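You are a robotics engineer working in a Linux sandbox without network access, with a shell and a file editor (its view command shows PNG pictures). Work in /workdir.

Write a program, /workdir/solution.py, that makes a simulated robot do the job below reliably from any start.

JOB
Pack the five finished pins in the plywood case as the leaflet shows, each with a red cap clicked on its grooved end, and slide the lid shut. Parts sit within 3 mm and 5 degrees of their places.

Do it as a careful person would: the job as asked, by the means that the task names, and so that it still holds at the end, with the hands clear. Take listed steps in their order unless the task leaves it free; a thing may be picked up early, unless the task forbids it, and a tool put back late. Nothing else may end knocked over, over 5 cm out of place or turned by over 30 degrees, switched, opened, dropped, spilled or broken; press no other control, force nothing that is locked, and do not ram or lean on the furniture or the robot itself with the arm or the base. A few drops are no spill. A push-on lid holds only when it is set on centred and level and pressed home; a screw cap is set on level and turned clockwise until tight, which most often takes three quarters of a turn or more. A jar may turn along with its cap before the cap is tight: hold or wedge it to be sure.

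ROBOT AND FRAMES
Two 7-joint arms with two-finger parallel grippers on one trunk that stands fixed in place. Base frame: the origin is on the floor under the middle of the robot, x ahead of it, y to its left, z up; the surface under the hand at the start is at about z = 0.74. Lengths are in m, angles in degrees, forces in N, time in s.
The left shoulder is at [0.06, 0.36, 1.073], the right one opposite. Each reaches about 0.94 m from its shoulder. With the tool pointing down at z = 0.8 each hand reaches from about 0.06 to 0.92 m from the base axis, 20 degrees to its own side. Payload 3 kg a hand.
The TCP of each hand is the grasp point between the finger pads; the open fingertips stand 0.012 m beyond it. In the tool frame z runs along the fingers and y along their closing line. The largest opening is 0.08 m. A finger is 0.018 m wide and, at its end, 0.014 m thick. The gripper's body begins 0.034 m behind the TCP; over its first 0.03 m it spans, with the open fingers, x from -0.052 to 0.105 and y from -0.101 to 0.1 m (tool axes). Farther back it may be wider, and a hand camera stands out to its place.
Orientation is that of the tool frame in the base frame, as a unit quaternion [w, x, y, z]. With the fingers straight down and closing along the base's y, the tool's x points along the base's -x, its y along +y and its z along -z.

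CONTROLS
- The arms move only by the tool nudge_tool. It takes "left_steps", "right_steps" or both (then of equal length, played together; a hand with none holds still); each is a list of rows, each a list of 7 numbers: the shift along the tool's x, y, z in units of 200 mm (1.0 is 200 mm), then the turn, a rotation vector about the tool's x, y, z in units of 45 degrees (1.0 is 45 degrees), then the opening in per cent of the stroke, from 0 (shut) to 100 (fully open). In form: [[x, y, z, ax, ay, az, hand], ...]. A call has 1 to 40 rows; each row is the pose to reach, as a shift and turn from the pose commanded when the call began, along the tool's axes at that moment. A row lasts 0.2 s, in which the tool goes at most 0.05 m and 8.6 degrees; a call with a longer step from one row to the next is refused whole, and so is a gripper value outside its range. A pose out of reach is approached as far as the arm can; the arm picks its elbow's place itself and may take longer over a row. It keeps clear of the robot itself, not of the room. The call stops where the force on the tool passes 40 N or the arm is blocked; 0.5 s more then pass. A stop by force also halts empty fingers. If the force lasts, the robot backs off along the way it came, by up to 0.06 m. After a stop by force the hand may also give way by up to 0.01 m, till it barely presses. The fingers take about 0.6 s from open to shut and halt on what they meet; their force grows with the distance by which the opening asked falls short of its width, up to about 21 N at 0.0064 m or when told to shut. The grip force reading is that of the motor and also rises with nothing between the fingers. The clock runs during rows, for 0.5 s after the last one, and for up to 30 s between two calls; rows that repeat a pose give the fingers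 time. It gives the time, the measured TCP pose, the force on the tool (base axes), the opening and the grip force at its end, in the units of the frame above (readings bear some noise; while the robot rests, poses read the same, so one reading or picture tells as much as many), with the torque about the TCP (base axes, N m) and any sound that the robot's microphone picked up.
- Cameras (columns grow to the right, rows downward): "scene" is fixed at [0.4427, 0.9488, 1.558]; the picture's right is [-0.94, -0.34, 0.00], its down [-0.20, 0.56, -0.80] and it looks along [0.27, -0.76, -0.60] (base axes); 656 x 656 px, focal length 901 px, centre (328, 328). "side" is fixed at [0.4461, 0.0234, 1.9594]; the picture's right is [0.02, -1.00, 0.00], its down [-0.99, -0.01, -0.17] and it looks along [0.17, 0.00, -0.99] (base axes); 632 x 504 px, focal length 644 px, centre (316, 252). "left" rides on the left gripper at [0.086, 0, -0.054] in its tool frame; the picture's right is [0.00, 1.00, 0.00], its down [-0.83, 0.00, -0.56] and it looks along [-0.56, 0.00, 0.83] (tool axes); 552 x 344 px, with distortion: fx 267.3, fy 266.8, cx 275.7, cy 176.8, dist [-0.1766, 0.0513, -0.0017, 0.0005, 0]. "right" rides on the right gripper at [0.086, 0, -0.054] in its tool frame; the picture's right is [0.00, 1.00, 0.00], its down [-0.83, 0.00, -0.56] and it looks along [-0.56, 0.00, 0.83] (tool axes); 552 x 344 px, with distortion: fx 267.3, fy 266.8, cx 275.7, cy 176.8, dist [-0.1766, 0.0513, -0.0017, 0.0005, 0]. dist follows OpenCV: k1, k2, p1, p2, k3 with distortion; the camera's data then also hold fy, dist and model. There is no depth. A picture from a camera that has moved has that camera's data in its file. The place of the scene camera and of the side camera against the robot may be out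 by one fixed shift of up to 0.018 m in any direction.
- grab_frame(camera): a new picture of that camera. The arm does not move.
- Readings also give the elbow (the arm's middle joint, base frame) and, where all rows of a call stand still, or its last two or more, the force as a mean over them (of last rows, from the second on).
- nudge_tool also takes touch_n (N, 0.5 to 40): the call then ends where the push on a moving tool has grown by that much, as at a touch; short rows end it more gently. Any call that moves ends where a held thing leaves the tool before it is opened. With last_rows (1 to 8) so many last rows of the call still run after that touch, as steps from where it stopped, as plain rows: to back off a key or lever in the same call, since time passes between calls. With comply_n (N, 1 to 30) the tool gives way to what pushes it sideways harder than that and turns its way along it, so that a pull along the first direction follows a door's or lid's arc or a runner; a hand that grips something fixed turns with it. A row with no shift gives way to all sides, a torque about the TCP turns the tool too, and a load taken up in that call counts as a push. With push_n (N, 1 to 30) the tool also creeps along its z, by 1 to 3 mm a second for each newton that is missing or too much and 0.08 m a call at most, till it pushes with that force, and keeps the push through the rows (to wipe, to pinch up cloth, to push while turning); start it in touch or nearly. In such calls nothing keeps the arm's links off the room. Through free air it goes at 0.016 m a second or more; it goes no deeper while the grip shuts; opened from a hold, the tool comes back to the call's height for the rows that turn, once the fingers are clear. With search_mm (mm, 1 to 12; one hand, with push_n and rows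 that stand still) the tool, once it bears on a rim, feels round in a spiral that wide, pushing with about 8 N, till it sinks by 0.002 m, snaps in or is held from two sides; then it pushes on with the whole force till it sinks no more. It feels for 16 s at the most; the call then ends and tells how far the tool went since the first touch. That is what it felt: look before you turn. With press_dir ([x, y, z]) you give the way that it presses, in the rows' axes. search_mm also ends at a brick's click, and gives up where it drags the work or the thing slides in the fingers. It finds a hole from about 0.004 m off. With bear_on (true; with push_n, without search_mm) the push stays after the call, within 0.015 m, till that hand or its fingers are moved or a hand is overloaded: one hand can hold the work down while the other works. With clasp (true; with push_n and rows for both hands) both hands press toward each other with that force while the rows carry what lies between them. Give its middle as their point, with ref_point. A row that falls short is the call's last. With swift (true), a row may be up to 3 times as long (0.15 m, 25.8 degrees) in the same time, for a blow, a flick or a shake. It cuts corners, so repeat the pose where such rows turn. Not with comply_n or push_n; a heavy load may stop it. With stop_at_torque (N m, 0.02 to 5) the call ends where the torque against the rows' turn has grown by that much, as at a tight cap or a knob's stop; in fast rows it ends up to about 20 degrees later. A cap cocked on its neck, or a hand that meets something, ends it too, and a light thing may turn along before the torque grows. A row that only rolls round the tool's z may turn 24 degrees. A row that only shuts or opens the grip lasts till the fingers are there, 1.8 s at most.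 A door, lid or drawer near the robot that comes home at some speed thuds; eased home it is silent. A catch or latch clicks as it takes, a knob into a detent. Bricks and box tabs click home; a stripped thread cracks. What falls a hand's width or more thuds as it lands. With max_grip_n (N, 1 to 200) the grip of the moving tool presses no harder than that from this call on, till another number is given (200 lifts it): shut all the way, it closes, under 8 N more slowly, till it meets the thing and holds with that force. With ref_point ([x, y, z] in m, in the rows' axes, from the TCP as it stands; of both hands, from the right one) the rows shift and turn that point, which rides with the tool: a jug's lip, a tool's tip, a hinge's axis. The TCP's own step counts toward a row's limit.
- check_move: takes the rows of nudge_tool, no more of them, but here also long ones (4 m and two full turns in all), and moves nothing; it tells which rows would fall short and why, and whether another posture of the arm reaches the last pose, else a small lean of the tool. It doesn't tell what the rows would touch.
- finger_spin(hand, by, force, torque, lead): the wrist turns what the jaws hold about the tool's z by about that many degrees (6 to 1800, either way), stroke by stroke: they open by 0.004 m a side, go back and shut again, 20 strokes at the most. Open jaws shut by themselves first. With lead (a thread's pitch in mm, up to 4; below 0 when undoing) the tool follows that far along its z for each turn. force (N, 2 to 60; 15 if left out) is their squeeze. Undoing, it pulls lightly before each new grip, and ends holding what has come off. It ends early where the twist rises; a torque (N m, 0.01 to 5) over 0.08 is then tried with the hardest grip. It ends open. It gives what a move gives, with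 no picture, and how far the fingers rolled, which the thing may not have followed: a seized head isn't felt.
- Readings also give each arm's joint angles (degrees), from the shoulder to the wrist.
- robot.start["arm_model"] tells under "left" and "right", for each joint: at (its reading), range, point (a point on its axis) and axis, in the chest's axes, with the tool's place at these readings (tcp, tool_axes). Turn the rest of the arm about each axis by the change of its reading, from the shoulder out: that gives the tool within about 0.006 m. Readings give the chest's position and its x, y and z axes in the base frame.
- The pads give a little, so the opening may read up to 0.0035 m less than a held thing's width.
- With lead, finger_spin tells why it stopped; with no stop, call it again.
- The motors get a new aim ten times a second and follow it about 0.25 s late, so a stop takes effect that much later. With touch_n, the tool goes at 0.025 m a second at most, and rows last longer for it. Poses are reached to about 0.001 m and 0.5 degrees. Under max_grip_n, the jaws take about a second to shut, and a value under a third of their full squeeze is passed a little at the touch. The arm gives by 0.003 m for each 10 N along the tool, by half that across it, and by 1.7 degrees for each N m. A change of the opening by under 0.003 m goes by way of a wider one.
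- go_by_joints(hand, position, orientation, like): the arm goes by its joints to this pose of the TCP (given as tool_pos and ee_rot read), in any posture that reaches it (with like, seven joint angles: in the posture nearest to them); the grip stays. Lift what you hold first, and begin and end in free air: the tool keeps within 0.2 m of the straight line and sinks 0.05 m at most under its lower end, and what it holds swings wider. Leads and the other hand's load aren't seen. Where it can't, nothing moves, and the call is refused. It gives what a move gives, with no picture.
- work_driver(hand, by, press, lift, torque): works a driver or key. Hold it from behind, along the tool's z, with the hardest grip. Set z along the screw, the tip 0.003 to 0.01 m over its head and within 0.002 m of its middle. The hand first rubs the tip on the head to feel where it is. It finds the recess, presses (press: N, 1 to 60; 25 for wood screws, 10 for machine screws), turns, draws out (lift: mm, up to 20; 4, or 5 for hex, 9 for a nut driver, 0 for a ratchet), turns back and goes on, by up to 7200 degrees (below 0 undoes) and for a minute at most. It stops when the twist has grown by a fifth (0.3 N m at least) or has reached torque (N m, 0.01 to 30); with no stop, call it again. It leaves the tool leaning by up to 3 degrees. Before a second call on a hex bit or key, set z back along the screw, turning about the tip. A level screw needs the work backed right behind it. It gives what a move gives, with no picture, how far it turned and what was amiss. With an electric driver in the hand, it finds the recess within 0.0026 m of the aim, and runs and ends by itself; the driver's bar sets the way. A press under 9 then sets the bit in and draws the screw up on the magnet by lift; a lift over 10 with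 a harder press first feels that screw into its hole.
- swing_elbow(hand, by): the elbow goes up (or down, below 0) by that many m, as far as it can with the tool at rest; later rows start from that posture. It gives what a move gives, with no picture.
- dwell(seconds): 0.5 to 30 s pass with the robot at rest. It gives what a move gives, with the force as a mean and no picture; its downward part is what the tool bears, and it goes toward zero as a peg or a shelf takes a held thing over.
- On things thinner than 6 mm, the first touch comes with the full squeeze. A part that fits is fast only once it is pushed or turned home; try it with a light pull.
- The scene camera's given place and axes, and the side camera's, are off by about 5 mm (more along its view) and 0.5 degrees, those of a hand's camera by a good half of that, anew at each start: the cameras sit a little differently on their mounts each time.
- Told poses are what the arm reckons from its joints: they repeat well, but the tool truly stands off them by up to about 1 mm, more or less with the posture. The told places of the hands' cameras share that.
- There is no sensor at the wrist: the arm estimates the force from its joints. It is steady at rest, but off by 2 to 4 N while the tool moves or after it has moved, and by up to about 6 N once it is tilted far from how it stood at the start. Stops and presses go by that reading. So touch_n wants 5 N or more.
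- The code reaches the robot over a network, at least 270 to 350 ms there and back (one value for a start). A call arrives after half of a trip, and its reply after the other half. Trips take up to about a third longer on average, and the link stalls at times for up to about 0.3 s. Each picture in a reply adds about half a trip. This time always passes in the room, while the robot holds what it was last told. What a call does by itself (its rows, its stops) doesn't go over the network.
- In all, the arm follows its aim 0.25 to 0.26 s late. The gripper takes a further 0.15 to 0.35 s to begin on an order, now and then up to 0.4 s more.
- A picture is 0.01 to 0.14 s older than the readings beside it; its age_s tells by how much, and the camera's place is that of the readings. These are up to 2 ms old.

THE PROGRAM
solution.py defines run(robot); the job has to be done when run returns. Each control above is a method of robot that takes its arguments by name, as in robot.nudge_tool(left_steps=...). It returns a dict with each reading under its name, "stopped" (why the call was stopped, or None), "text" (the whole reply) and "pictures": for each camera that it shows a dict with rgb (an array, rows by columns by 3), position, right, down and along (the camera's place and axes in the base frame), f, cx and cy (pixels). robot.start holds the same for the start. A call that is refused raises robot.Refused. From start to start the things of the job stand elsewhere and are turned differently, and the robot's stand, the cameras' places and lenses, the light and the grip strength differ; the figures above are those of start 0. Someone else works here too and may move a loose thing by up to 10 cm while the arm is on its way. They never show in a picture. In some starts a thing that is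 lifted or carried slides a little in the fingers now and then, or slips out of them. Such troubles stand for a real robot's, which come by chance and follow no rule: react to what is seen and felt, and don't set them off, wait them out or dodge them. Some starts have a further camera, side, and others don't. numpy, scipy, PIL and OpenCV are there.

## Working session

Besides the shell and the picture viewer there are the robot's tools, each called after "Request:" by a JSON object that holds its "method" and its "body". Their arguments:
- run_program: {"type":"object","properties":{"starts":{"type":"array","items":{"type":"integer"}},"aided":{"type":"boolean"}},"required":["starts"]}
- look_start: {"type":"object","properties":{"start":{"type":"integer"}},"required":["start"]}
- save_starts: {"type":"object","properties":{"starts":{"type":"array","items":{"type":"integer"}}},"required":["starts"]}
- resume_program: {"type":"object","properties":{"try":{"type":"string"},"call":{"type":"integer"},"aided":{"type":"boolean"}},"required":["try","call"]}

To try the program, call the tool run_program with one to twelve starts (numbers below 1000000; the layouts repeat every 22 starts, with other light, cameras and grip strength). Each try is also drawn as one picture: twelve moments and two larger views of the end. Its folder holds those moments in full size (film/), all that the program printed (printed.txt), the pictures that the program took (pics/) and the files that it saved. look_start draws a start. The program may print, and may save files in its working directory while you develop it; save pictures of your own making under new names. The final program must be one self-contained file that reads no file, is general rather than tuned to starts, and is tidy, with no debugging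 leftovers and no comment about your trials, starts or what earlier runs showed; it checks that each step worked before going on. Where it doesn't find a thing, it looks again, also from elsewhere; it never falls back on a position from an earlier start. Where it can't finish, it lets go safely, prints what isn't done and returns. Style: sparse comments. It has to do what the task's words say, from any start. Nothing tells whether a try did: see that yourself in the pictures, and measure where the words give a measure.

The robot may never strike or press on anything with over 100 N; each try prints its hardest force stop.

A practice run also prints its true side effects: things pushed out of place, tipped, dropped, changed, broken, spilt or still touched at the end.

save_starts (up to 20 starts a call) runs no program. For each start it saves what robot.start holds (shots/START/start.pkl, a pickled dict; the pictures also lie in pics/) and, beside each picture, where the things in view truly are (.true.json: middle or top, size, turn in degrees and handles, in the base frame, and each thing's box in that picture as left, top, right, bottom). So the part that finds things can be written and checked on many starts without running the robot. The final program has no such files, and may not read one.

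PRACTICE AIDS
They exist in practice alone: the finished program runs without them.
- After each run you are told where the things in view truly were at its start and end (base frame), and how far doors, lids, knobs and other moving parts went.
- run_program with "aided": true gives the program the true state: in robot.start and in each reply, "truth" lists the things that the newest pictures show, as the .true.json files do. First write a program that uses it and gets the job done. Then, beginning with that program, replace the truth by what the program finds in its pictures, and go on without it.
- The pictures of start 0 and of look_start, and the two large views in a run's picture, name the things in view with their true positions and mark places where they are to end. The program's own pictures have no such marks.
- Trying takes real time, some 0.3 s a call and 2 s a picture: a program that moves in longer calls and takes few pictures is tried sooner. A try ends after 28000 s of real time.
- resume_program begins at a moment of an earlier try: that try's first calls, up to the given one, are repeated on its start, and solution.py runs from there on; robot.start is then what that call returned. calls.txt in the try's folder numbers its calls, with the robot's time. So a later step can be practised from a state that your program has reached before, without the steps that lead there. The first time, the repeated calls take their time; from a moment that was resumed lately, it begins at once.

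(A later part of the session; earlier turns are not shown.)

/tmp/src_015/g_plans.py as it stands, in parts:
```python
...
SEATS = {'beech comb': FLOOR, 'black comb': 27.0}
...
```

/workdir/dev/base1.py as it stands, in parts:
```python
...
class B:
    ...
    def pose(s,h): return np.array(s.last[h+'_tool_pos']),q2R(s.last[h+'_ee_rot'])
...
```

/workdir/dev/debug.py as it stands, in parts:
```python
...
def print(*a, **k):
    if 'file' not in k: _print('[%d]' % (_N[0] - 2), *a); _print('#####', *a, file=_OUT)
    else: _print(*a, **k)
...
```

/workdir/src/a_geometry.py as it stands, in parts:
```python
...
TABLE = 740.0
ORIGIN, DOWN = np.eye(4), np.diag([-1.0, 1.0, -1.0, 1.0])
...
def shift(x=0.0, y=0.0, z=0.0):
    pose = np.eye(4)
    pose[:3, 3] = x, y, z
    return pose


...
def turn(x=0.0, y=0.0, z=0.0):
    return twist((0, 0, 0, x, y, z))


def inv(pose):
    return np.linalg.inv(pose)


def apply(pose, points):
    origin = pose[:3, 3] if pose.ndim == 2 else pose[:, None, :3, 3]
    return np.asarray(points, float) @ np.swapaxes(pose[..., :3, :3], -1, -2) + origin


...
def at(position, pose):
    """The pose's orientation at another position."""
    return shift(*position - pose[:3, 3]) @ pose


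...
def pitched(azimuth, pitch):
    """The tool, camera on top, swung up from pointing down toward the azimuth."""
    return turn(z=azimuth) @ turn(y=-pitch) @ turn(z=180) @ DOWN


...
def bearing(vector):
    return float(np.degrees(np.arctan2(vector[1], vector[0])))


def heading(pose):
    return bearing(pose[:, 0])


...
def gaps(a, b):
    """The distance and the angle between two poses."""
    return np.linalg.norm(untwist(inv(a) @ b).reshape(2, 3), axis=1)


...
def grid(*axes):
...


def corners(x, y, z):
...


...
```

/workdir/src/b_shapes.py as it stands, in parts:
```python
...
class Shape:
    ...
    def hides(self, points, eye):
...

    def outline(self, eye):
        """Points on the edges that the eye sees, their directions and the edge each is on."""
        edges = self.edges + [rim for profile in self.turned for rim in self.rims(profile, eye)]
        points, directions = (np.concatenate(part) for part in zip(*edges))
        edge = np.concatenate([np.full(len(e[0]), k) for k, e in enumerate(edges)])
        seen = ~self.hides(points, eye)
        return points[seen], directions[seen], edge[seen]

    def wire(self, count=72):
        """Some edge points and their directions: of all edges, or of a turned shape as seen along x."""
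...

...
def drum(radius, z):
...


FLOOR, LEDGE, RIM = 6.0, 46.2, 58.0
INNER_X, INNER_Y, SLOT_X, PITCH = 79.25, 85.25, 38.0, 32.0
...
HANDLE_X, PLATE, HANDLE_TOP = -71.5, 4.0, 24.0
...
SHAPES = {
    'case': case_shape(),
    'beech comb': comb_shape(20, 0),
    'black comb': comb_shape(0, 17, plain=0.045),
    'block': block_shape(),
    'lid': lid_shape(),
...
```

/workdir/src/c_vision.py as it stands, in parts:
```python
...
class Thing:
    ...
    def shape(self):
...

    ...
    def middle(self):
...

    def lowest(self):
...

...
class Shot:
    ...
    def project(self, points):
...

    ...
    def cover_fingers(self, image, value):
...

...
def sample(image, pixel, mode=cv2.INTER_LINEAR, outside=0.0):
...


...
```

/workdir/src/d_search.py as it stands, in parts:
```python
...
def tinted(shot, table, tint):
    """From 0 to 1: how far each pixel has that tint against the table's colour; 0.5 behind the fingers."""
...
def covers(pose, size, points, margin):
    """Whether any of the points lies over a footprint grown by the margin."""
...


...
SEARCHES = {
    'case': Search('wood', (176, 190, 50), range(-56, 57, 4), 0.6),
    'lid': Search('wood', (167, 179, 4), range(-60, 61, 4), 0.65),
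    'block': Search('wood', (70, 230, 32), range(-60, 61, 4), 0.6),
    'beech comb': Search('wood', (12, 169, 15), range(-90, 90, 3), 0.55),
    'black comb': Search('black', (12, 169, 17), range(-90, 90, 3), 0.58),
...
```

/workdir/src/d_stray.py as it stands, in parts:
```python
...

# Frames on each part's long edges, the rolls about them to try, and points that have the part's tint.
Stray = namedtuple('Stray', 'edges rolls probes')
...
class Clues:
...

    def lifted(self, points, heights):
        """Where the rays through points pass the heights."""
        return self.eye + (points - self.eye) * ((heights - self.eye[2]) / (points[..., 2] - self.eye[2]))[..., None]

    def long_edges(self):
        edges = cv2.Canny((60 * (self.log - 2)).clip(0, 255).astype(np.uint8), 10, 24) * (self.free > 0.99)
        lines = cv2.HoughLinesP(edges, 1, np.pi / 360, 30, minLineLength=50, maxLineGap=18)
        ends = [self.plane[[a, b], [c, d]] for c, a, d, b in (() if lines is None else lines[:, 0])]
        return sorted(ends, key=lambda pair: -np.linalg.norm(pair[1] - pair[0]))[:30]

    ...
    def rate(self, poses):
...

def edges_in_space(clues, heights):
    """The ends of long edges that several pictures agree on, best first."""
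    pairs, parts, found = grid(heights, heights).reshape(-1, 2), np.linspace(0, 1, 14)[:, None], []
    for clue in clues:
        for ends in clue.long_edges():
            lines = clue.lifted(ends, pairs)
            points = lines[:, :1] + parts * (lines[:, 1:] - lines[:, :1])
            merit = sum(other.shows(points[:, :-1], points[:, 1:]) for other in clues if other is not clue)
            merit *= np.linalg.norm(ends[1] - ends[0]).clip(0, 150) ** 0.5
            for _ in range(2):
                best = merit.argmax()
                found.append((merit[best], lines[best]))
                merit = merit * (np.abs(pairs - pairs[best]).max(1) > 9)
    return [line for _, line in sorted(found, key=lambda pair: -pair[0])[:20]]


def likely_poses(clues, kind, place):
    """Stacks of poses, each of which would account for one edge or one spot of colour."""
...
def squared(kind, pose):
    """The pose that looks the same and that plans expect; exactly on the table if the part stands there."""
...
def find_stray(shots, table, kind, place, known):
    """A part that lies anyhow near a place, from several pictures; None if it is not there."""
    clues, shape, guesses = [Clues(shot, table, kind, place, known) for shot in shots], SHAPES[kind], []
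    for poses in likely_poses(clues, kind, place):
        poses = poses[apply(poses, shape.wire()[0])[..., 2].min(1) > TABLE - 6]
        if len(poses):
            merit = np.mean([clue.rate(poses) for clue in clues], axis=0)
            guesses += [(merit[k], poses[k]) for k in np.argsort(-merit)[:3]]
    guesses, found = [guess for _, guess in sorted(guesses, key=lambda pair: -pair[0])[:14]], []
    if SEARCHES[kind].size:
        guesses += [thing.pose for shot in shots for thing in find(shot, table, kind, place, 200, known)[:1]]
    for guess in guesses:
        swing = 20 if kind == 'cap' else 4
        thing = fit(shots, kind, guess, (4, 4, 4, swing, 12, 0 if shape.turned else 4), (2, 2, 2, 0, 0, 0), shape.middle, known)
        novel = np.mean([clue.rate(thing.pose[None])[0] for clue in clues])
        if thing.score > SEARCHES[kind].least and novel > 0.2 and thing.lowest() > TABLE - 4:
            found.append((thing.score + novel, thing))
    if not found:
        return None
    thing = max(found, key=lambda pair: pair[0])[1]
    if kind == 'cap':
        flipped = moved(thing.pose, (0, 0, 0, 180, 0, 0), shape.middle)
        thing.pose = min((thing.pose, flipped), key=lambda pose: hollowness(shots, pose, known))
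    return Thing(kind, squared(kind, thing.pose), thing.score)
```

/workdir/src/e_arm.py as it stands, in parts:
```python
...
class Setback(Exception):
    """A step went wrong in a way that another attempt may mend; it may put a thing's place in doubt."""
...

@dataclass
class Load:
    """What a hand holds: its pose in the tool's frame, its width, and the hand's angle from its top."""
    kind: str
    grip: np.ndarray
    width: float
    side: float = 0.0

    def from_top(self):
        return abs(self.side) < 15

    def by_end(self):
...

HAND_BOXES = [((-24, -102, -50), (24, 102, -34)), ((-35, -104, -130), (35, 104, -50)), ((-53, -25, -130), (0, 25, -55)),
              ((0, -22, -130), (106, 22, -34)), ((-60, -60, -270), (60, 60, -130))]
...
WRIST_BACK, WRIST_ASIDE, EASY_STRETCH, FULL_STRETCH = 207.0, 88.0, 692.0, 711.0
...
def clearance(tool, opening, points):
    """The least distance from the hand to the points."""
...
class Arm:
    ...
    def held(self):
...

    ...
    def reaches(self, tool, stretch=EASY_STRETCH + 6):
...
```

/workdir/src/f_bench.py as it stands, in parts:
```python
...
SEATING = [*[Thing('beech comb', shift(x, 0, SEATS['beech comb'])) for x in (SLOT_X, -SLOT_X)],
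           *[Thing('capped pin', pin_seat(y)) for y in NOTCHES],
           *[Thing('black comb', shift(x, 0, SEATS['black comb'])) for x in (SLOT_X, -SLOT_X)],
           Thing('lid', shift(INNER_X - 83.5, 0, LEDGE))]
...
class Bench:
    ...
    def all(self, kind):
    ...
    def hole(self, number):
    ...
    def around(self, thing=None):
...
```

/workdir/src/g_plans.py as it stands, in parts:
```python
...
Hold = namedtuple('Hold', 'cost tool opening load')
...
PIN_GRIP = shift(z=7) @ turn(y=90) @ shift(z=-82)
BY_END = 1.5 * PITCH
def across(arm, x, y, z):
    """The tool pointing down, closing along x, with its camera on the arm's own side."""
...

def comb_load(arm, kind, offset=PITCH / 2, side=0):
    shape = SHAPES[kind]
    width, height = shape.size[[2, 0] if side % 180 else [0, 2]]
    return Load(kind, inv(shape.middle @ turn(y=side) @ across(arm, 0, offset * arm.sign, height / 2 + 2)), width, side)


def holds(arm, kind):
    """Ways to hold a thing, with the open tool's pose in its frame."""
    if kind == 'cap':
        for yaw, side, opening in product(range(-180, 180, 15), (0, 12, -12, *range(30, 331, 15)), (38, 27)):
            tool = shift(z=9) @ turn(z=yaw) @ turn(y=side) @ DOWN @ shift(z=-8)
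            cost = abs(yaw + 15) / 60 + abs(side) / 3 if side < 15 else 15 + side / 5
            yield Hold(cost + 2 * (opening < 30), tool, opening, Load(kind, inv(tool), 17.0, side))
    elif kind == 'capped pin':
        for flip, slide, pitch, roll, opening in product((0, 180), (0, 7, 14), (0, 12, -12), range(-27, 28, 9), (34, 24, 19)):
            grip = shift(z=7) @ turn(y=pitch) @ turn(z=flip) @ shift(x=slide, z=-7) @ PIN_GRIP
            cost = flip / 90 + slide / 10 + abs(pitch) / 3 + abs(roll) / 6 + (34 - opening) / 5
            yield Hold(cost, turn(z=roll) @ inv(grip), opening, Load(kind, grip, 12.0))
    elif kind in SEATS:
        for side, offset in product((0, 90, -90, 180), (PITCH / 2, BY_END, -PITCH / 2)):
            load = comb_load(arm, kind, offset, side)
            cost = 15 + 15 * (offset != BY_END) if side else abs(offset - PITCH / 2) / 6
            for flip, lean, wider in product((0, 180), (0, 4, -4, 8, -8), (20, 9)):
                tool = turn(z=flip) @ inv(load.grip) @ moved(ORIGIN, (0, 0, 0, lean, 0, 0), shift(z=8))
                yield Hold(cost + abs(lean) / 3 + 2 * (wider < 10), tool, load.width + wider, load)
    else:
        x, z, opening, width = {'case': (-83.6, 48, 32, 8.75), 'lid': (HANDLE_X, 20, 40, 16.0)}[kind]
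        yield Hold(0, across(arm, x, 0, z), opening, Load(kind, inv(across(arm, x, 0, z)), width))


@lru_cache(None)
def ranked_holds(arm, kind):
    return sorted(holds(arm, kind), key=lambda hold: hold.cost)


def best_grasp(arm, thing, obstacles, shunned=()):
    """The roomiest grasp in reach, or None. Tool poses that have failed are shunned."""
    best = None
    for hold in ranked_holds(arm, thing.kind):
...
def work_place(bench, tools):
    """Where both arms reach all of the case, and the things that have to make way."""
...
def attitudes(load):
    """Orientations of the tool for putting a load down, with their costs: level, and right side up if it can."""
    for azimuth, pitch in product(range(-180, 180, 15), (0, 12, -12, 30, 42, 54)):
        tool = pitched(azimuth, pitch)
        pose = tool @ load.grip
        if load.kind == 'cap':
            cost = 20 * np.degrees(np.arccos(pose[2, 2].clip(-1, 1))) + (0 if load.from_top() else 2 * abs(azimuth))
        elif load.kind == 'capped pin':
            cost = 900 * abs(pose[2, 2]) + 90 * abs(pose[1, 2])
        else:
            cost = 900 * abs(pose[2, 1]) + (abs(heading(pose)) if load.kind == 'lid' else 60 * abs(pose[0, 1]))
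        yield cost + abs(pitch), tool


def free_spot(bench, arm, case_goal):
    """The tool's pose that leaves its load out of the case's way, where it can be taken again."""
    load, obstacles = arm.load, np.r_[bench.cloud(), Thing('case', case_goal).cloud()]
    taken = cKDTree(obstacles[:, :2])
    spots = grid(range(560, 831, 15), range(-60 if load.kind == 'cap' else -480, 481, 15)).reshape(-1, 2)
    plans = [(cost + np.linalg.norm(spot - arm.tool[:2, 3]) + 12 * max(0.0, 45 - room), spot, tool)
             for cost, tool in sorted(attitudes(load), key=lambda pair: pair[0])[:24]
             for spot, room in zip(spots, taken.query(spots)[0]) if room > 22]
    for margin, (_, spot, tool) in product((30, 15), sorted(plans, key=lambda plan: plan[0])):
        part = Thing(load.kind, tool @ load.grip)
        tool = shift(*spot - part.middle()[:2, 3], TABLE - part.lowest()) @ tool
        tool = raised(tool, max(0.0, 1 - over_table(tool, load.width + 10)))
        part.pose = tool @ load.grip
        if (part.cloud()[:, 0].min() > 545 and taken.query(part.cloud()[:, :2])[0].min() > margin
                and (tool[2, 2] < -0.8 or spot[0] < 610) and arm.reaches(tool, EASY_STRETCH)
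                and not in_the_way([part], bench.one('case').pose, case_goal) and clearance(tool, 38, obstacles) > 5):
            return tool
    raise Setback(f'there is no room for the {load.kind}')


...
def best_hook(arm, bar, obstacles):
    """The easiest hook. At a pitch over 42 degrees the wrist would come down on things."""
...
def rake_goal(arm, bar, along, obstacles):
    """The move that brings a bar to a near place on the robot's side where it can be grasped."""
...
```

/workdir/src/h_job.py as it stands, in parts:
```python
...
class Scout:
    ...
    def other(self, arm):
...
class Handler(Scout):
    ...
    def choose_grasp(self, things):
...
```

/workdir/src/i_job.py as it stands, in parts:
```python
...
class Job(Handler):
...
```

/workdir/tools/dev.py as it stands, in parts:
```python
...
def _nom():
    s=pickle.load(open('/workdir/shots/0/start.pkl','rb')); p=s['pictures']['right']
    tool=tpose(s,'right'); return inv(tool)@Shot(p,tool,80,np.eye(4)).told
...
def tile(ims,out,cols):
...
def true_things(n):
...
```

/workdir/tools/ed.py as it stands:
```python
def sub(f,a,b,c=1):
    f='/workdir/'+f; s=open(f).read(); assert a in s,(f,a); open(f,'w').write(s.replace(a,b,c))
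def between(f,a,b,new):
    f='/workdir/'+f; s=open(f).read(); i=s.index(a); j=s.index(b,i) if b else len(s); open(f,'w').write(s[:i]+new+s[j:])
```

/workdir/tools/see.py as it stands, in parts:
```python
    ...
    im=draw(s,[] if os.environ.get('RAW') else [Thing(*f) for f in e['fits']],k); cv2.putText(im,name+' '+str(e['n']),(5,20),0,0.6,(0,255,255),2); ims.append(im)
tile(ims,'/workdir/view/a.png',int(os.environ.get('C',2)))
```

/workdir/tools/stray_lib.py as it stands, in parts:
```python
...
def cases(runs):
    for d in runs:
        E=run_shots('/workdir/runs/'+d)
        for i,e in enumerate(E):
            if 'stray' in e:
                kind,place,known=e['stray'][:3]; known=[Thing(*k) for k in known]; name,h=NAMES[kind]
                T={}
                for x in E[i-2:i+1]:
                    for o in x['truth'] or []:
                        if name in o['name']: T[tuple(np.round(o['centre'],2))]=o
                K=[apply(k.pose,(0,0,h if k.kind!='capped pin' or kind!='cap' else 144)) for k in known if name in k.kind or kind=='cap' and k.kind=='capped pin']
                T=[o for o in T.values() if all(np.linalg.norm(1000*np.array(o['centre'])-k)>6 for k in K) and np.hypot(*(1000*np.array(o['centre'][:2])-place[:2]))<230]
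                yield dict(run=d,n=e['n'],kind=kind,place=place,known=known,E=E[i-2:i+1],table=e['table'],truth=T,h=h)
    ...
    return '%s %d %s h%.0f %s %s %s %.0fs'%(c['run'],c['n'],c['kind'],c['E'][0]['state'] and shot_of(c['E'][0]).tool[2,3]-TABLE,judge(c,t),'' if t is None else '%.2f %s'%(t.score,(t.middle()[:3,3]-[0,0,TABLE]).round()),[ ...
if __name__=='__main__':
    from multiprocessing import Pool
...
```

View /workdir/view/s368.png

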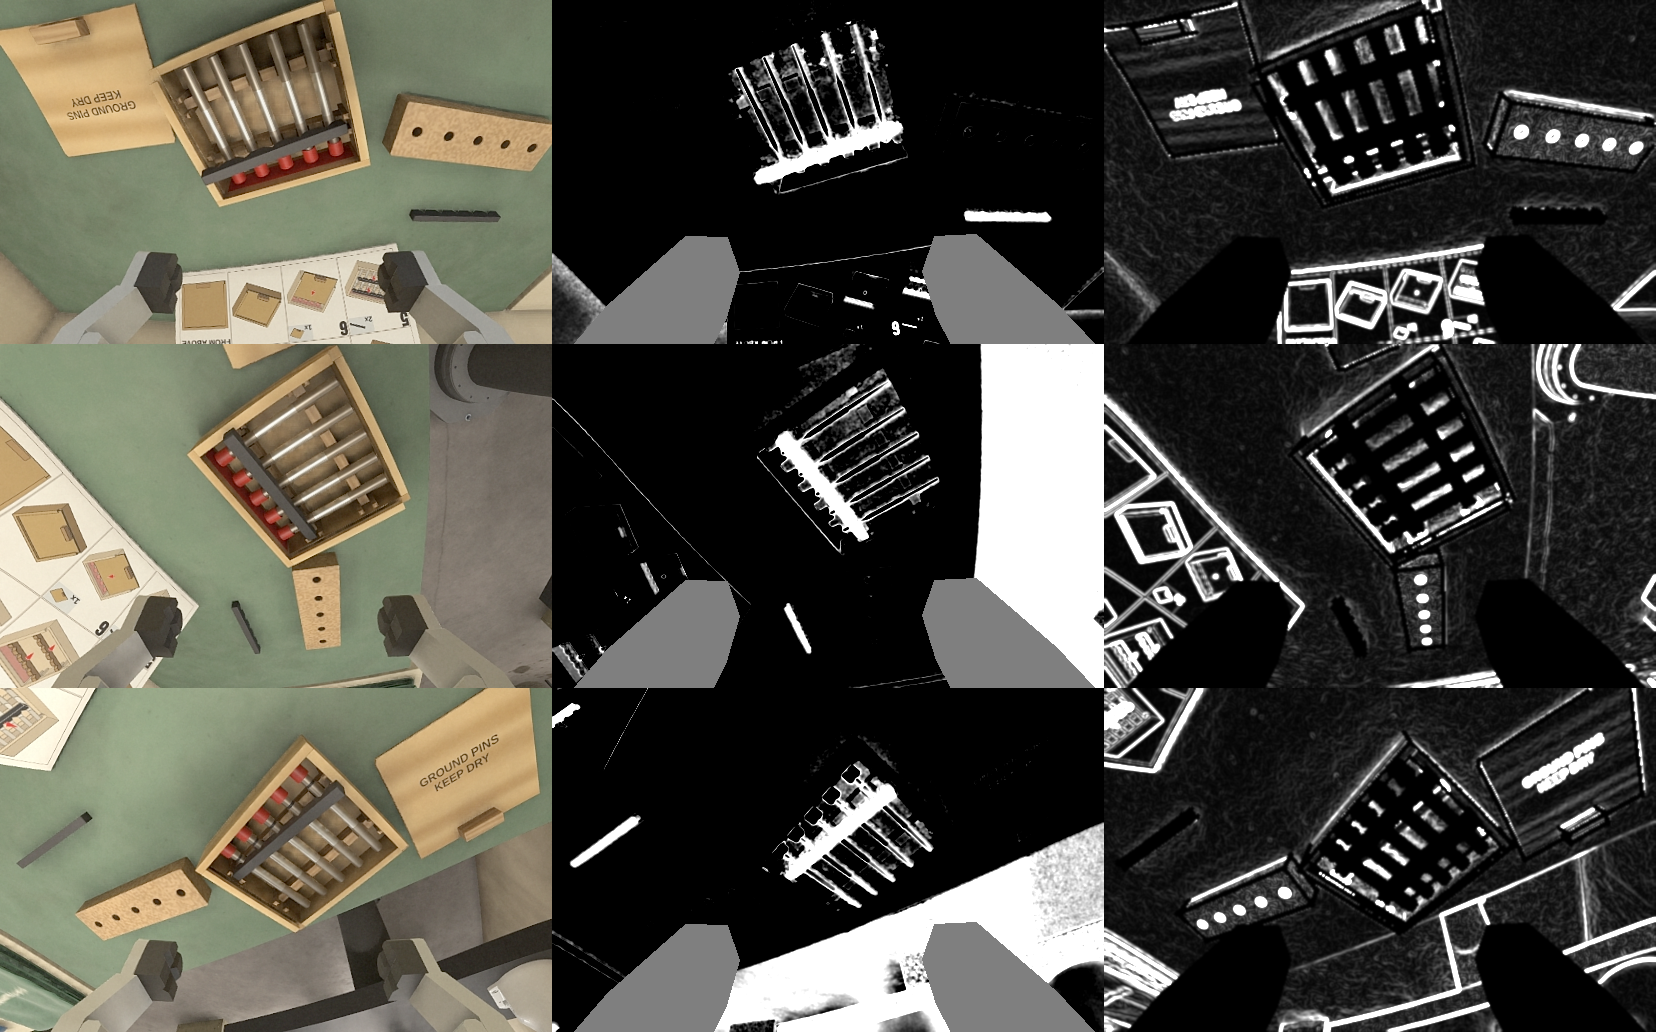

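```bash
cd /workdir && cp -r src /tmp/src_022 && ./py - <<'EOF'
from ed import *
f='src/d_stray.py'
between(f, "# Frames on each part's long edges", "    def lifted(", '''# Frames on each part's long edges, the rolls about them to try, points that have its tint, and its core.
Stray = namedtuple('Stray', 'edges rolls probes core')
STRAYS = {
    'cap': Stray((), (), [(0, 0, 9)], [(0, 0, 9)]),
    'capped pin': Stray([shift(6, 0, 76) @ turn(x=way) for way in (90, -90)], range(0, 360, 30), [(0, 0, 140), (0, 0, 148)],
                        corners([0], [0], range(8, 146, 4))),
    'lid': Stray([turn(z=side) @ shift(89.5 if side % 180 else 83.5, 0, PLATE) @ turn(z=way)
                  for side in (0, 90, 180, 270) for way in (0, 180)], range(-30, 31, 2), corners((-60, 60), (-60, 60), [PLATE]),
                 corners(range(-75, 76, 5), range(-75, 76, 5), [6])),
    **{kind: Stray([shift(x, 0, z) for x in (-6, 6) for z in (0, SHAPES[kind].size[2])], range(0, 360, 15),
                   corners([0], (-76, -48, -16, 16, 48, 76), [9]), corners([0], range(-76, 77, 4), [level]))
       for kind, level in (('beech comb', 6), ('black comb', 12))},
}
RED_WALL = corners([INNER_X], (-INNER_Y, INNER_Y), (FLOOR, RIM))


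def unexplained(shot, known):
    """The pixels whose edges, and those whose colours, are not due to the known things."""
    ways = np.array([(np.cos(angle), np.sin(angle)) for angle in np.radians(np.arange(0, 180, 15))])
    layers, colours = np.ones((len(ways), *shot.log.shape[:2]), np.uint8), np.ones(shot.log.shape[:2], np.float32)
    for thing in known:
        _, pixel, normal, _, _ = shot.outline(thing.shape, thing.pose, known)
        if len(pixel) < 3:
            continue
        strokes = (pixel[:, None] + [[-3], [3]] * (normal[:, ::-1] * [-1, 1])[:, None]).round().astype(np.int32)
        alike, hull = np.abs(ways @ normal.T) > 0.95, cv2.convexHull(strokes.reshape(-1, 2))
        for layer, chosen in zip(layers, alike):
            cv2.polylines(layer, strokes[chosen], False, 0, 3)
            if thing.shape.turned and chosen.mean() > 0.4:
                cv2.fillConvexPoly(layer, hull, 0)
        if thing.kind == 'case' and apply(inv(thing.pose), shot.pose[:3, 3])[0] < INNER_X:
            cv2.fillConvexPoly(colours, cv2.convexHull(shot.project(apply(thing.pose, RED_WALL)).astype(np.int32)), 0)
        if thing.kind in ('cap', 'capped pin'):
            cap = drum(11, thing.shape.size[2] + np.array([-20, 2]))
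            cv2.fillConvexPoly(colours, cv2.convexHull(shot.project(apply(thing.pose, cap)).astype(np.int32)), 0)
    uu, uv, vv = np.moveaxis(cv2.blur(shot.tensor, (3, 3)), -1, 0)
    way = np.round(np.degrees(np.arctan2(2 * uv, uu - vv)) / 30).astype(int) % len(ways)
    edges = np.take_along_axis(layers, way[None], 0)[0].astype(np.float32)
    return shot.cover_fingers(edges, 0), shot.cover_fingers(colours, 0)


class Clues:
    """What a picture shows near a place, apart from the things that are known."""

    def __init__(self, shot, table, kind, place, known):
        self.eye, self.shape, self.probes = shot.pose[:3, 3], SHAPES[kind], STRAYS[kind].probes
        edges, colours = unexplained(shot, known)
        self.shot, self.tint = copy(shot), tinted(shot, table, SEARCHES[kind].tint)
        self.shot.tensor = cv2.GaussianBlur(shot.tensor * edges[..., None], (0, 0), 0.7)
        self.plane = grid(*[place[k] + np.arange(-220, 221) for k in (0, 1)], [place[2]])[:, :, 0]
        self.log, self.free, self.blobs = (sample(image, shot.project(self.plane)) for image in (shot.log, edges, colours * self.tint))
        self.free *= over_the_table(self.plane, 40)

''')
sub(f, "(self.free > 0.99)", "(self.free > 0.6)")
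sub(f, """def edges_in_space(""", """def over_the_table(points, margin=0.0):
    return (np.abs(points[..., 0] - 735) < 230 + margin) & (np.abs(points[..., 1]) < 570 + margin)


def possible(thing, known):
    \"\"\"Whether a part could lie there: on or over the table, and not inside another thing.\"\"\"
    core = apply(thing.pose, STRAYS[thing.kind].core)
    gap = min([(core[:, 2] - TABLE).min()] + [other.shape.gap(apply(inv(other.pose), core)) for other in known])
    return 2 < gap < 20 and bool(over_the_table(thing.middle()[:3, 3]))


def edges_in_space(""")
sub(f, "poses = poses[apply(poses, shape.wire()[0])[..., 2].min(1) > TABLE - 6]", "poses = poses[(apply(poses, shape.wire()[0])[..., 2].min(1) > TABLE - 6) & over_the_table((poses @ shape.middle)[:, :3, 3])]")
sub(f, "novel > 0.2 and thing.lowest() > TABLE - 4:", "novel > 0.2 and possible(thing, known):")
sub('src/b_shapes.py', """    def outline(self, eye):""", """    def gap(self, points):
        \"\"\"About how far the nearest of the points is outside the shape.\"\"\"
        return min((points @ planes[:, :3].T + planes[:, 3]).max(1).min() for planes in self.planes)

    def outline(self, eye):""")
EOF
./py /tmp/d1.py | cut -c1-200 | sed 's/\[array.*//'
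```

```text
022_start15 337 score 0.84 rate [0.52, 0.49, 0.52] 
    [(0.58, 3), (0.58, 1), (0.56, 2), (0.56, 4), (0.56, 2), (0.55, 3), (0.55, 4), (0.54, 4), (0.54, 6), (0.54, 5), (0.53, 4), (0.53, 3), (0.53, 5), (0.51, 5)]
022_start15 343 score 0.90 rate [0.58, 0.49, 0.61] 
    [(0.57, 1), (0.56, 0), (0.56, 1), (0.56, 1), (0.55, 1), (0.54, 4), (0.54, 2), (0.54, 1), (0.53, 2), (0.53, 4), (0.53, 1), (0.52, 5), (0.51, 3), (0.51, 6)]
022_start15 368 score 0.78 rate [0.54, 0.4, 0.43] 
    [(0.5, 4), (0.49, 5), (0.49, 1), (0.48, 2), (0.48, 10), (0.47, 6), (0.46, 7), (0.45, 7), (0.45, 9), (0.22, 256), (0.21, 255), (0.21, 250), (0.21, 246), (0.21, 245)]
022_start15 374 score 0.90 rate [0.57, 0.54, 0.59] 
    [(0.57, 0), (0.57, 1), (0.56, 0), (0.54, 1), (0.54, 1), (0.51, 2), (0.51, 6), (0.51, 2), (0.5, 5), (0.5, 10), (0.5, 1), (0.49, 1), (0.49, 5), (0.48, 3)]
022_start16 343 score 0.79 rate [0.62, 0.47, 0.52] 
    [(0.6, 1), (0.58, 3), (0.57, 3), (0.55, 3), (0.54, 8), (0.54, 14), (0.54, 1), (0.54, 4), (0.54, 3), (0.51, 6), (0.5, 7), (0.5, 2), (0.49, 5), (0.49, 5)]
022_start16 349 score 0.84 rate [0.65, 0.52, 0.49] 
    [(0.56, 0), (0.56, 0), (0.54, 1), (0.54, 1), (0.51, 4), (0.5, 2), (0.5, 2), (0.5, 2), (0.5, 2), (0.5, 2), (0.5, 2), (0.5, 1), (0.5, 5), (0.5, 2)]
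```

```bash
cd /workdir && ./py - <<'EOF'
from ed import *
f='src/d_stray.py'
between(f, "    clues, shape, guesses = [Clues(", "    if SEARCHES[kind].size:", '''    clues, shape = [Clues(shot, table, kind, place, known) for shot in shots], SHAPES[kind]
    rated, guesses, found = [], [], []
    for poses in likely_poses(clues, kind, place):
        poses = poses[(apply(poses, shape.wire()[0])[..., 2].min(1) > TABLE - 6) & over_the_table((poses @ shape.middle)[:, :3, 3])]
        if len(poses):
            merit = np.mean([clue.rate(poses) for clue in clues], axis=0)
            rated += [(merit[k], poses[k]) for k in np.argsort(-merit)[:5]]
    for _, pose in sorted(rated, key=lambda pair: -pair[0]):
        if len(guesses) < 12 and not any(np.all(gaps(pose @ shape.middle, guess @ shape.middle) < (3, 12)) for guess in guesses):
            guesses.append(pose)
''')
sub(f, "found.append((thing.score + novel, thing))", "found.append((thing.score + novel, thing))")
sub('tools/stray_lib.py', "if name in o['name']: T[", "if name in o['name'] and not (kind=='capped pin' and o['tilt']<3): T[")
EOF
sed -i 's/novel = np.mean(\[clue.rate(thing.pose\[None\])\[0\] for clue in clues\])/&/' src/d_stray.py
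time ALL=1 ./py tools/stray_lib.py 022_start11 022_start14 022_start15 022_start16 018_start6 | sed 's/022_start//; s/\.0,/,/g; s/\.0\]/]/g' | grep -v " none "
```

```text
11 282 black comb h261 ok 0.83 [799.  31.   5.] [([800, 33, 6], 90)] 6s
11 288 black comb h135 ok 0.88 [799.  31.   7.] [([800, 33, 6], 90)] 5s
11 297 black comb h261 ok 0.83 [798.  31.   6.] [([800, 33, 6], 90)] 6s
14 90 beech comb h260 ok 0.93 [ 776. -160.   10.] [([776, -160, 10], 0)] 5s
14 96 beech comb h135 ok 0.85 [ 776. -160.   10.] [([776, -160, 10], 0)] 6s
14 147 capped pin h261 ok 0.72 [702. 177.  38.] [([703, 176, 38], 90)] 3s
14 153 capped pin h196 ok 0.77 [702. 177.  38.] [([703, 176, 38], 90)] 3s
14 161 capped pin h261 ok 0.75 [702. 177.  39.] [([703, 176, 38], 90)] 3s
14 168 capped pin h136 MISS  [([703, 176, 38], 90)] 3s
14 183 capped pin h136 MISS  [([703, 176, 38], 90)] 2s
15 47 beech comb h261 ok 0.87 [ 804. -239.   10.] [([803, -240, 10], 0)] 6s
15 53 beech comb h136 ok 0.87 [ 803. -239.   10.] [([803, -240, 10], 0)] 6s
15 273 cap h261 ok 0.94 [633. 117.   9.] [([632, 117, 9], 0)] 1s
15 279 cap h136 ok 0.97 [633. 117.   9.] [([632, 117, 9], 0)] 1s
15 337 black comb h260 ok 0.85 [717. -33.  53.] [([717, -33, 53], 10)] 4s
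15 343 black comb h136 ok 0.90 [717. -32.  53.] [([717, -33, 53], 10)] 4s
15 368 black comb h260 ok 0.78 [721. -34.  53.] [([721, -35, 53], 10)] 4s
15 374 black comb h136 ok 0.90 [721. -34.  53.] [([721, -35, 53], 10)] 4s
15 393 black comb h260 ok 0.75 [722. -35.  53.] [([721, -35, 53], 10)] 4s
15 399 black comb h260 ok 0.75 [722. -36.  52.] [([721, -35, 53], 10)] 5s
15 408 black comb h258 ok 0.86 [721. -34.  53.] [([721, -35, 53], 10)] 4s
15 414 black comb h261 ok 0.75 [721. -34.  52.] [([721, -35, 53], 10)] 4s
15 514 black comb h136 FALSE 0.59 [522. 483.   9.] [] 4s
16 68 beech comb h260 ok 0.84 [ 836. -240.   10.] [([836, -240, 10], 0)] 7s
16 74 beech comb h135 ok 0.84 [ 836. -240.   10.] [([836, -240, 10], 0)] 7s
16 144 cap h261 ok 0.96 [581. 154.   9.] [([581, 155, 9], 0)] 1s
16 150 cap h136 ok 0.99 [581. 155.   9.] [([581, 155, 9], 0)] 1s
16 343 black comb h260 ok 0.82 [734. -16.  53.] [([733, -15, 53], 10)] 5s
16 349 black comb h136 ok 0.84 [733. -14.  53.] [([733, -15, 53], 10)] 5s
16 355 black comb h260 ok 0.84 [733. -14.  53.] [([733, -15, 53], 10)] 5s
16 361 black comb h261 MISS  [([733, -15, 53], 10)] 5s
16 368 black comb h261 ok 0.76 [733. -15.  53.] [([733, -15, 53], 10)] 4s
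16 374 black comb h260 ok 0.84 [733. -15.  53.] [([733, -15, 53], 10)] 5s
018_start6 321 black comb h260 ok 0.93 [560.  78.   8.] [([559, 78, 8], 0)] 6s
018_start6 327 black comb h134 ok 0.91 [560.  77.   8.] [([559, 78, 8], 0)] 6s
Counter({'none': 42, 'ok': 31, 'MISS': 3, 'FALSE': 1})
real	2m31.962s
user	4m54.096s
sys	0m3.526s
```

```bash
cd /workdir && ./py - <<'EOF'
from ed import *
f='src/d_stray.py'
sub(f, "that have its tint, and its core.\nStray = namedtuple('Stray', 'edges rolls probes core')", "that have its tint, and its core.\nStray = namedtuple('Stray', 'edges rolls probes core')")
sub(f, "if thing.score > SEARCHES[kind].least and novel > 0.2", "if thing.score > 0.63 and novel > 0.25")
f='src/e_arm.py'
between(f, '@dataclass\nclass Load', "HAND_BOXES =", '''@dataclass
class Load:
    """What a hand holds, and its pose in the tool's frame. A handy load can be packed as it is held."""
    kind: str
    grip: np.ndarray
    width: float
    handy: bool = True
    pass_on: bool = False


''')
f='src/g_plans.py'
between(f, "def comb_load(", "@lru_cache", '''def comb_load(arm, kind, offset=PITCH / 2, side=0):
    shape = SHAPES[kind]
    width, height = shape.size[[2, 0] if side % 180 else [0, 2]]
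    grip = inv(shape.middle @ turn(y=side) @ across(arm, 0, offset * arm.sign, height / 2 + 2))
    return Load(kind, grip, width, not side and offset != BY_END, bool(side) and offset == BY_END)


def leaned(load, lean):
    """The load with the hand leaning along it, about the lower edge of the fingertips."""
    edge, slight = shift(9.5 * np.sign(lean), 0, 12), abs(lean) < 15
    return Load(load.kind, edge @ turn(y=lean) @ inv(edge) @ load.grip, load.width, load.handy and slight, load.pass_on and slight)


def holds(arm, kind):
    """Ways to hold a thing, with the open tool's pose in its frame."""
    if kind == 'cap':
        for yaw, side, opening in product(range(-180, 180, 15), (0, 12, -12, *range(30, 331, 15)), (38, 27)):
            tool = shift(z=9) @ turn(z=yaw) @ turn(y=side) @ DOWN @ shift(z=-8)
            cost = abs(yaw + 15) / 60 + abs(side) / 3 if side < 15 else 15 + side / 5
            yield Hold(cost + 2 * (opening < 30), tool, opening, Load(kind, inv(tool), 17.0, side < 15 and arm.sign > 0))
    elif kind == 'capped pin':
        for flip, slide, lean in product((0, 180), (0, 7, 14, -14, 28, -28, 42), (0, 12, -12, -30, -42)):
            load = leaned(Load(kind, turn(z=flip) @ shift(x=slide) @ PIN_GRIP, 12.0, not flip and 0 <= slide <= 14), lean)
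            for roll, opening in product((0, 9, -9, 18, -18, 30, -30), (34, 24, 19)):
                cost = 10 * (not load.handy) + abs(slide - 5) / 5 + abs(lean) / 5 + abs(roll) / 6 + (34 - opening) / 5
                yield Hold(cost, turn(z=roll) @ inv(load.grip), opening, load)
    elif kind in SEATS:
        for side, offset, lean in product((0, 90, -90, 180), (PITCH / 2, BY_END, -PITCH / 2), (0, 4, -4, 8, -8, -30, -42)):
            load = leaned(comb_load(arm, kind, offset, side), lean)
            cost = (0 if load.handy else 15 if load.pass_on else 30) + abs(lean) / 3 + 5 * (offset < 0)
            for flip, wider in product((0, 180), (20, 9)):
                yield Hold(cost + 2 * (wider < 10), turn(z=flip) @ inv(load.grip), load.width + wider, load)
    else:
        x, z, opening, width = {'case': (-83.6, 48, 32, 8.75), 'lid': (HANDLE_X, 20, 40, 16.0)}[kind]
        yield Hold(0, across(arm, x, 0, z), opening, Load(kind, inv(across(arm, x, 0, z)), width))


''')
sub(f, "(0 if load.from_top() else 2 * abs(azimuth))", "(0 if pitch < 15 else 2 * abs(azimuth))")
sub(f, "(tool[2, 2] < -0.8 or spot[0] < 610)", "(tool[2, 2] < -0.7 or spot[0] < 610)")
open('/workdir/'+f,'a').write('''def presses(thing):
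    """Poses of the shut fingers that bear on top of a thing, the most upright first."""
    along, cloud = thing.pose[:3, 2 if thing.kind == 'capped pin' else 1], thing.cloud()
    for pitch, offset in product((0, 15, 30, 42), [0] if thing.kind == 'cap' else (16, -16, 48, -48)):
        point = thing.middle()[:3, 3] + offset * along
        distances = np.linalg.norm(cloud[:, :2] - point[:2], axis=1)
        point[2] = cloud[distances < distances.min() + 6, 2].max()
        for azimuth in range(0, 360, 15):
            yield at(point, pitched(azimuth, pitch)) @ shift(x=9 * (pitch > 0), z=-12)


def free_run(thing, way, others):
    """How far a thing can slide that way before it meets another or nears the table's edge."""
    steps, sky = np.arange(0, 241, 5), np.array([0, 0, 1e5])
    points = thing.cloud() + [0, 0, 3] + steps[:, None, None] * way
    points = points.reshape(-1, 3)
    under = np.any([other.shape.hides(apply(inv(other.pose), points), sky @ other.pose[:3, :3]) for other in others], axis=0)
    hindered = (under | ~over_the_table(points, -30)).reshape(len(steps), -1).sum(1)
    return steps[np.argmax(np.r_[hindered[1:] > np.minimum.accumulate(hindered)[:-1], True])]


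def drag_plan(arms, thing, bench):
    """The arm, its pose on the thing and the shortest slide after which the thing can be grasped; or None."""
    obstacles, others, slides = bench.cloud(thing), bench.around(thing), []
    starts = [(arm, tool) for tool in presses(thing) for arm in arms
              if arm.reaches(tool, FULL_STRETCH - 4) and clearance(tool, 0, obstacles) > 1.5]
    rolls = thing.shape.turned and abs(thing.pose[2, 2]) < 0.9
    for angle in bearing(thing.pose[:, 2]) + np.array([0, 180, 15, -15, 165, 195]) if rolls else range(0, 360, 15):
        way = turn(z=angle)[:3, 0]
        slides += [(length, way) for length in range(15, free_run(thing, way, others) - 4, 15)]
    for length, way in sorted(slides, key=lambda slide: slide[0]) if starts else ():
        places = [Thing(thing.kind, shift(*(length - back) * way) @ thing.pose) for back in (0, 8)]
        if any(all(best_grasp(arm, place, obstacles) for place in places) for arm in arms):
            for arm, tool in starts:
                stations = [shift(*part * length * way) @ tool for part in np.linspace(1, 0, length // 15, endpoint=False)]
                if all(arm.reaches(pose, FULL_STRETCH - 4) and clearance(pose, 0, obstacles) > 1.5 for pose in stations):
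                    return arm, tool, length * way
    return None


''')
EOF
cat > tools/cover.py <<'EOF'
from dev import *
import types
class R:
    start=pickle.load(open('/workdir/shots/0/start.pkl','rb'))
def scene(n,kind,rng):
    job=Job(R()); b=job.bench; b.loose=true_things(n); case=b.one('case')
    goal,blockers=work_place(b,job.tools); case.pose=goal
    b.loose=[t for t in b.loose if t not in blockers or t.kind!='cap']
    k={'beech comb':rng.integers(0,2),'cap':rng.integers(2,7),'capped pin':rng.integers(2,7),'black comb':rng.integers(7,9),'lid':9}[kind]
    b.packed=SEATING[:k]; b.drawn=int(np.clip(k-2+(kind=='capped pin'),0,5))
    for name,left in (('beech comb',max(0,2-k)),('black comb',min(2,9-k)),('cap',5-b.drawn)):
        L=sorted(b.all(name),key=lambda t:-t.pose[0,3]); src=L[max(0,left-1)] if L else None
        if name==kind: origin=src.pose[:2,3]; left-=1
        for t in L[left:]: b.loose.remove(t)
    if kind=='capped pin': origin=b.hole(b.drawn-1)[:2,3]
    if kind=='lid': origin=b.one('lid').pose[:2,3]; b.loose.remove(b.one('lid'))
    end=b.hole(b.drawn)[:2,3] if kind=='cap' else (case.pose@SEATING[k].pose@SEATING[k].shape.middle)[:2,3]
    return job,origin,end
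def H(b,xy):
    z=np.full(len(xy),TABLE)
    for t in b.around():
        for s in t.shape.planes:
            P=s@inv(t.pose); c=P[:,2]; v=-(xy@P[:,:2].T+P[:,3])
            up=(v[:,c>1e-6]/c[c>1e-6]).min(1); lo=(v[:,c<-1e-6]/c[c<-1e-6]).max(1); ok=(v[:,np.abs(c)<=1e-6]>=0).all(1)&(up>=lo)
            z=np.where(ok,np.maximum(z,up),z)
    return z
def drop(b,kind,origin,end,rng):
    shape=SHAPES[kind]
    while True:
        t=min(1,rng.uniform(0,1.3)); near=t==1 and kind!='cap'
        xy=origin+t*(end-origin)+rng.normal(0,{'cap':60}.get(kind,12 if near else 35),2)
        base=heading(b.one('case').pose)+(0 if kind=='capped pin' else 90)
        yaw=base+rng.normal(0,12) if near else rng.uniform(0,360) if kind in('cap','capped pin') else base+rng.normal(0,30)
        side=rng.choice([0,90,-90,180],p=[.3,.3,.3,.1]); L=9 if kind=='cap' else 76 if kind=='capped pin' else 84
        w,h=(17,17) if kind=='cap' else (12,12) if kind=='capped pin' else shape.size[[2,0] if side%180 else [0,2]]
        d=turn(z=yaw)[:2,0]; n=turn(z=yaw)[:2,1]; s=np.linspace(-L,L,57)
        z=np.max([H(b,xy+s[:,None]*d+u*n) for u in(-w/2,0,w/2)],0)
        if kind=='capped pin': z[-7:]+=2.5
        if z.max()>TABLE+70 or not over_the_table(np.r_[xy,0],-20) or (xy+s[:,None]*d)[:,0].max()>945: continue
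        slopes=np.linspace(-1,1,401); c=(z[None]-slopes[:,None]*s).max(1); k=np.argmin(c+1e-6*np.abs(slopes)); a=np.degrees(np.arctan(slopes[k]))
        if abs(a)>(3 if kind=='cap' else 40): continue
        F=shift(*xy,c[k]+h/2/np.cos(np.radians(a)))@turn(z=yaw)@turn(y=-a)
        if kind=='cap': P=F@turn(y=[0,90,90,180][[0,90,-90,180].index(side)])
        elif kind=='capped pin': P=F@turn(y=90)
        else: P=F@turn(z=-90)@turn(y=side)
        return Thing(kind,squared(kind,P@inv(shape.middle)))
def where(b,t):
    on=[o.kind for o in b.loose if o is not t and o.kind in('case','block','lid') and covers(o.pose,o.shape.size,t.cloud(),0)]
    return '+'.join(on) or 'table'
def one(a):
    kind,seed=a; rng=np.random.default_rng(seed); job,o,e=scene(seed%22,kind,rng); b=job.bench
    t=drop(b,kind,o,e,rng); b.loose.append(t); t0=time.time(); w=where(b,t); res='FAIL'
    g=job.choose_grasp([t])
    if g:
        res='handy' if g.hold.load.handy else 'pass' if g.hold.load.pass_on else 'regrasp'
        if res=='regrasp':
            b.loose.remove(t); g.arm.load=g.hold.load; g.arm.tool=t.pose@g.hold.tool
            try: free_spot(b,g.arm,b.one('case').pose)
            except Setback: res='NOSPOT'
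    else:
        res=job.plan_freeing(t) if hasattr(job,'plan_freeing') else None
        arm=job.left if t.middle()[1,3]>0 else job.right
        try:
            if kind=='cap' or t.lowest()>TABLE+3: raise Setback('')
            al,sk,_=best_hook(arm,t,b.cloud()); sk or rake_goal(arm,t,al,b.cloud(t)); res='rake'
        except Setback: res='drag' if drag_plan(list(job.sides),t,b) else 'FAIL'
    return kind,seed,w,res,time.time()-t0,b,t
def picture(b,t,text):
    im=np.full((330,420,3),255,np.uint8); px=lambda p:np.c_[210-p[:,1]*0.55,330-(p[:,0]-500)*0.7*0.55/0.7*1.2].astype(np.int32)
    px=lambda p:np.c_[230-p[:,1]*0.6,320-(p[:,0]-500)*0.6].astype(np.int32)
    for o in [x for x in b.around(t)]+[t]:
        cv2.polylines(im,[cv2.convexHull(px(apply(o.pose,o.shape.hull)))],True,(0,0,255) if o is t else (90,90,90),2 if o is t else 1)
    cv2.putText(im,text,(4,14),0,0.45,(0,0,0),1); return im
if __name__=='__main__':
    from multiprocessing import Pool
    N=int(sys.argv[1]); kinds=[k for k in ('beech comb','cap','capped pin','black comb') if len(sys.argv)<3 or k.split()[0] in sys.argv[2:]]
    with Pool(2) as p: Rs=p.map(one,[(k,s) for k in kinds for s in range(N)],1)
    for k in kinds:
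        print(k,dict(Counter(r[3] for r in Rs if r[0]==k)),'bad:',dict(Counter(r[2] for r in Rs if r[0]==k and r[3].isupper())),'max %.0fs'%max(r[4] for r in Rs if r[0]==k))
    bad=[picture(r[5],r[6],'%s %d %s z%.0f t%.0f s%.0f'%(r[0][:6],r[1],r[3],r[6].middle()[2,3]-TABLE,np.degrees(np.arcsin(r[6].pose[2,2 if 'cap' in r[0] else 1])),np.degrees(np.arccos(r[6].pose[2,2])))) for r in Rs if r[3].isupper()]
    if bad: tile(bad[:20],'/workdir/view/a.png',5)
EOF
time ./py tools/cover.py 60
```

```text
multiprocessing.pool.RemoteTraceback: 
"""
Traceback (most recent call last):
  File "/workdir/tools/cover.py", line 51, in one
    kind,seed=a; rng=np.random.default_rng(seed); job,o,e=scene(seed%22,kind,rng); b=job.bench
                                                          ~~~~~^^^^^^^^^^^^^^^^^^
  File "/workdir/tools/cover.py", line 12, in scene
    L=sorted(b.all(name),key=lambda t:-t.pose[0,3]); src=L[max(0,left-1)] if L else None
                                                         ~^^^^^^^^^^^^^^^
IndexError: list index out of range
"""

The above exception was the direct cause of the following exception:

Traceback (most recent call last):
  File "/workdir/tools/cover.py", line 77, in <module>
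    with Pool(2) as p: Rs=p.map(one,[(k,s) for k in kinds for s in range(N)],1)
                          ~~~~~^^^^^^^^^^^^^^^^^^^^^^^^^^^^^^^^^^^^^^^^^^^^^^^^
IndexError: list index out of range

real	2m45.418s
user	5m17.905s
sys	0m4.077s
```

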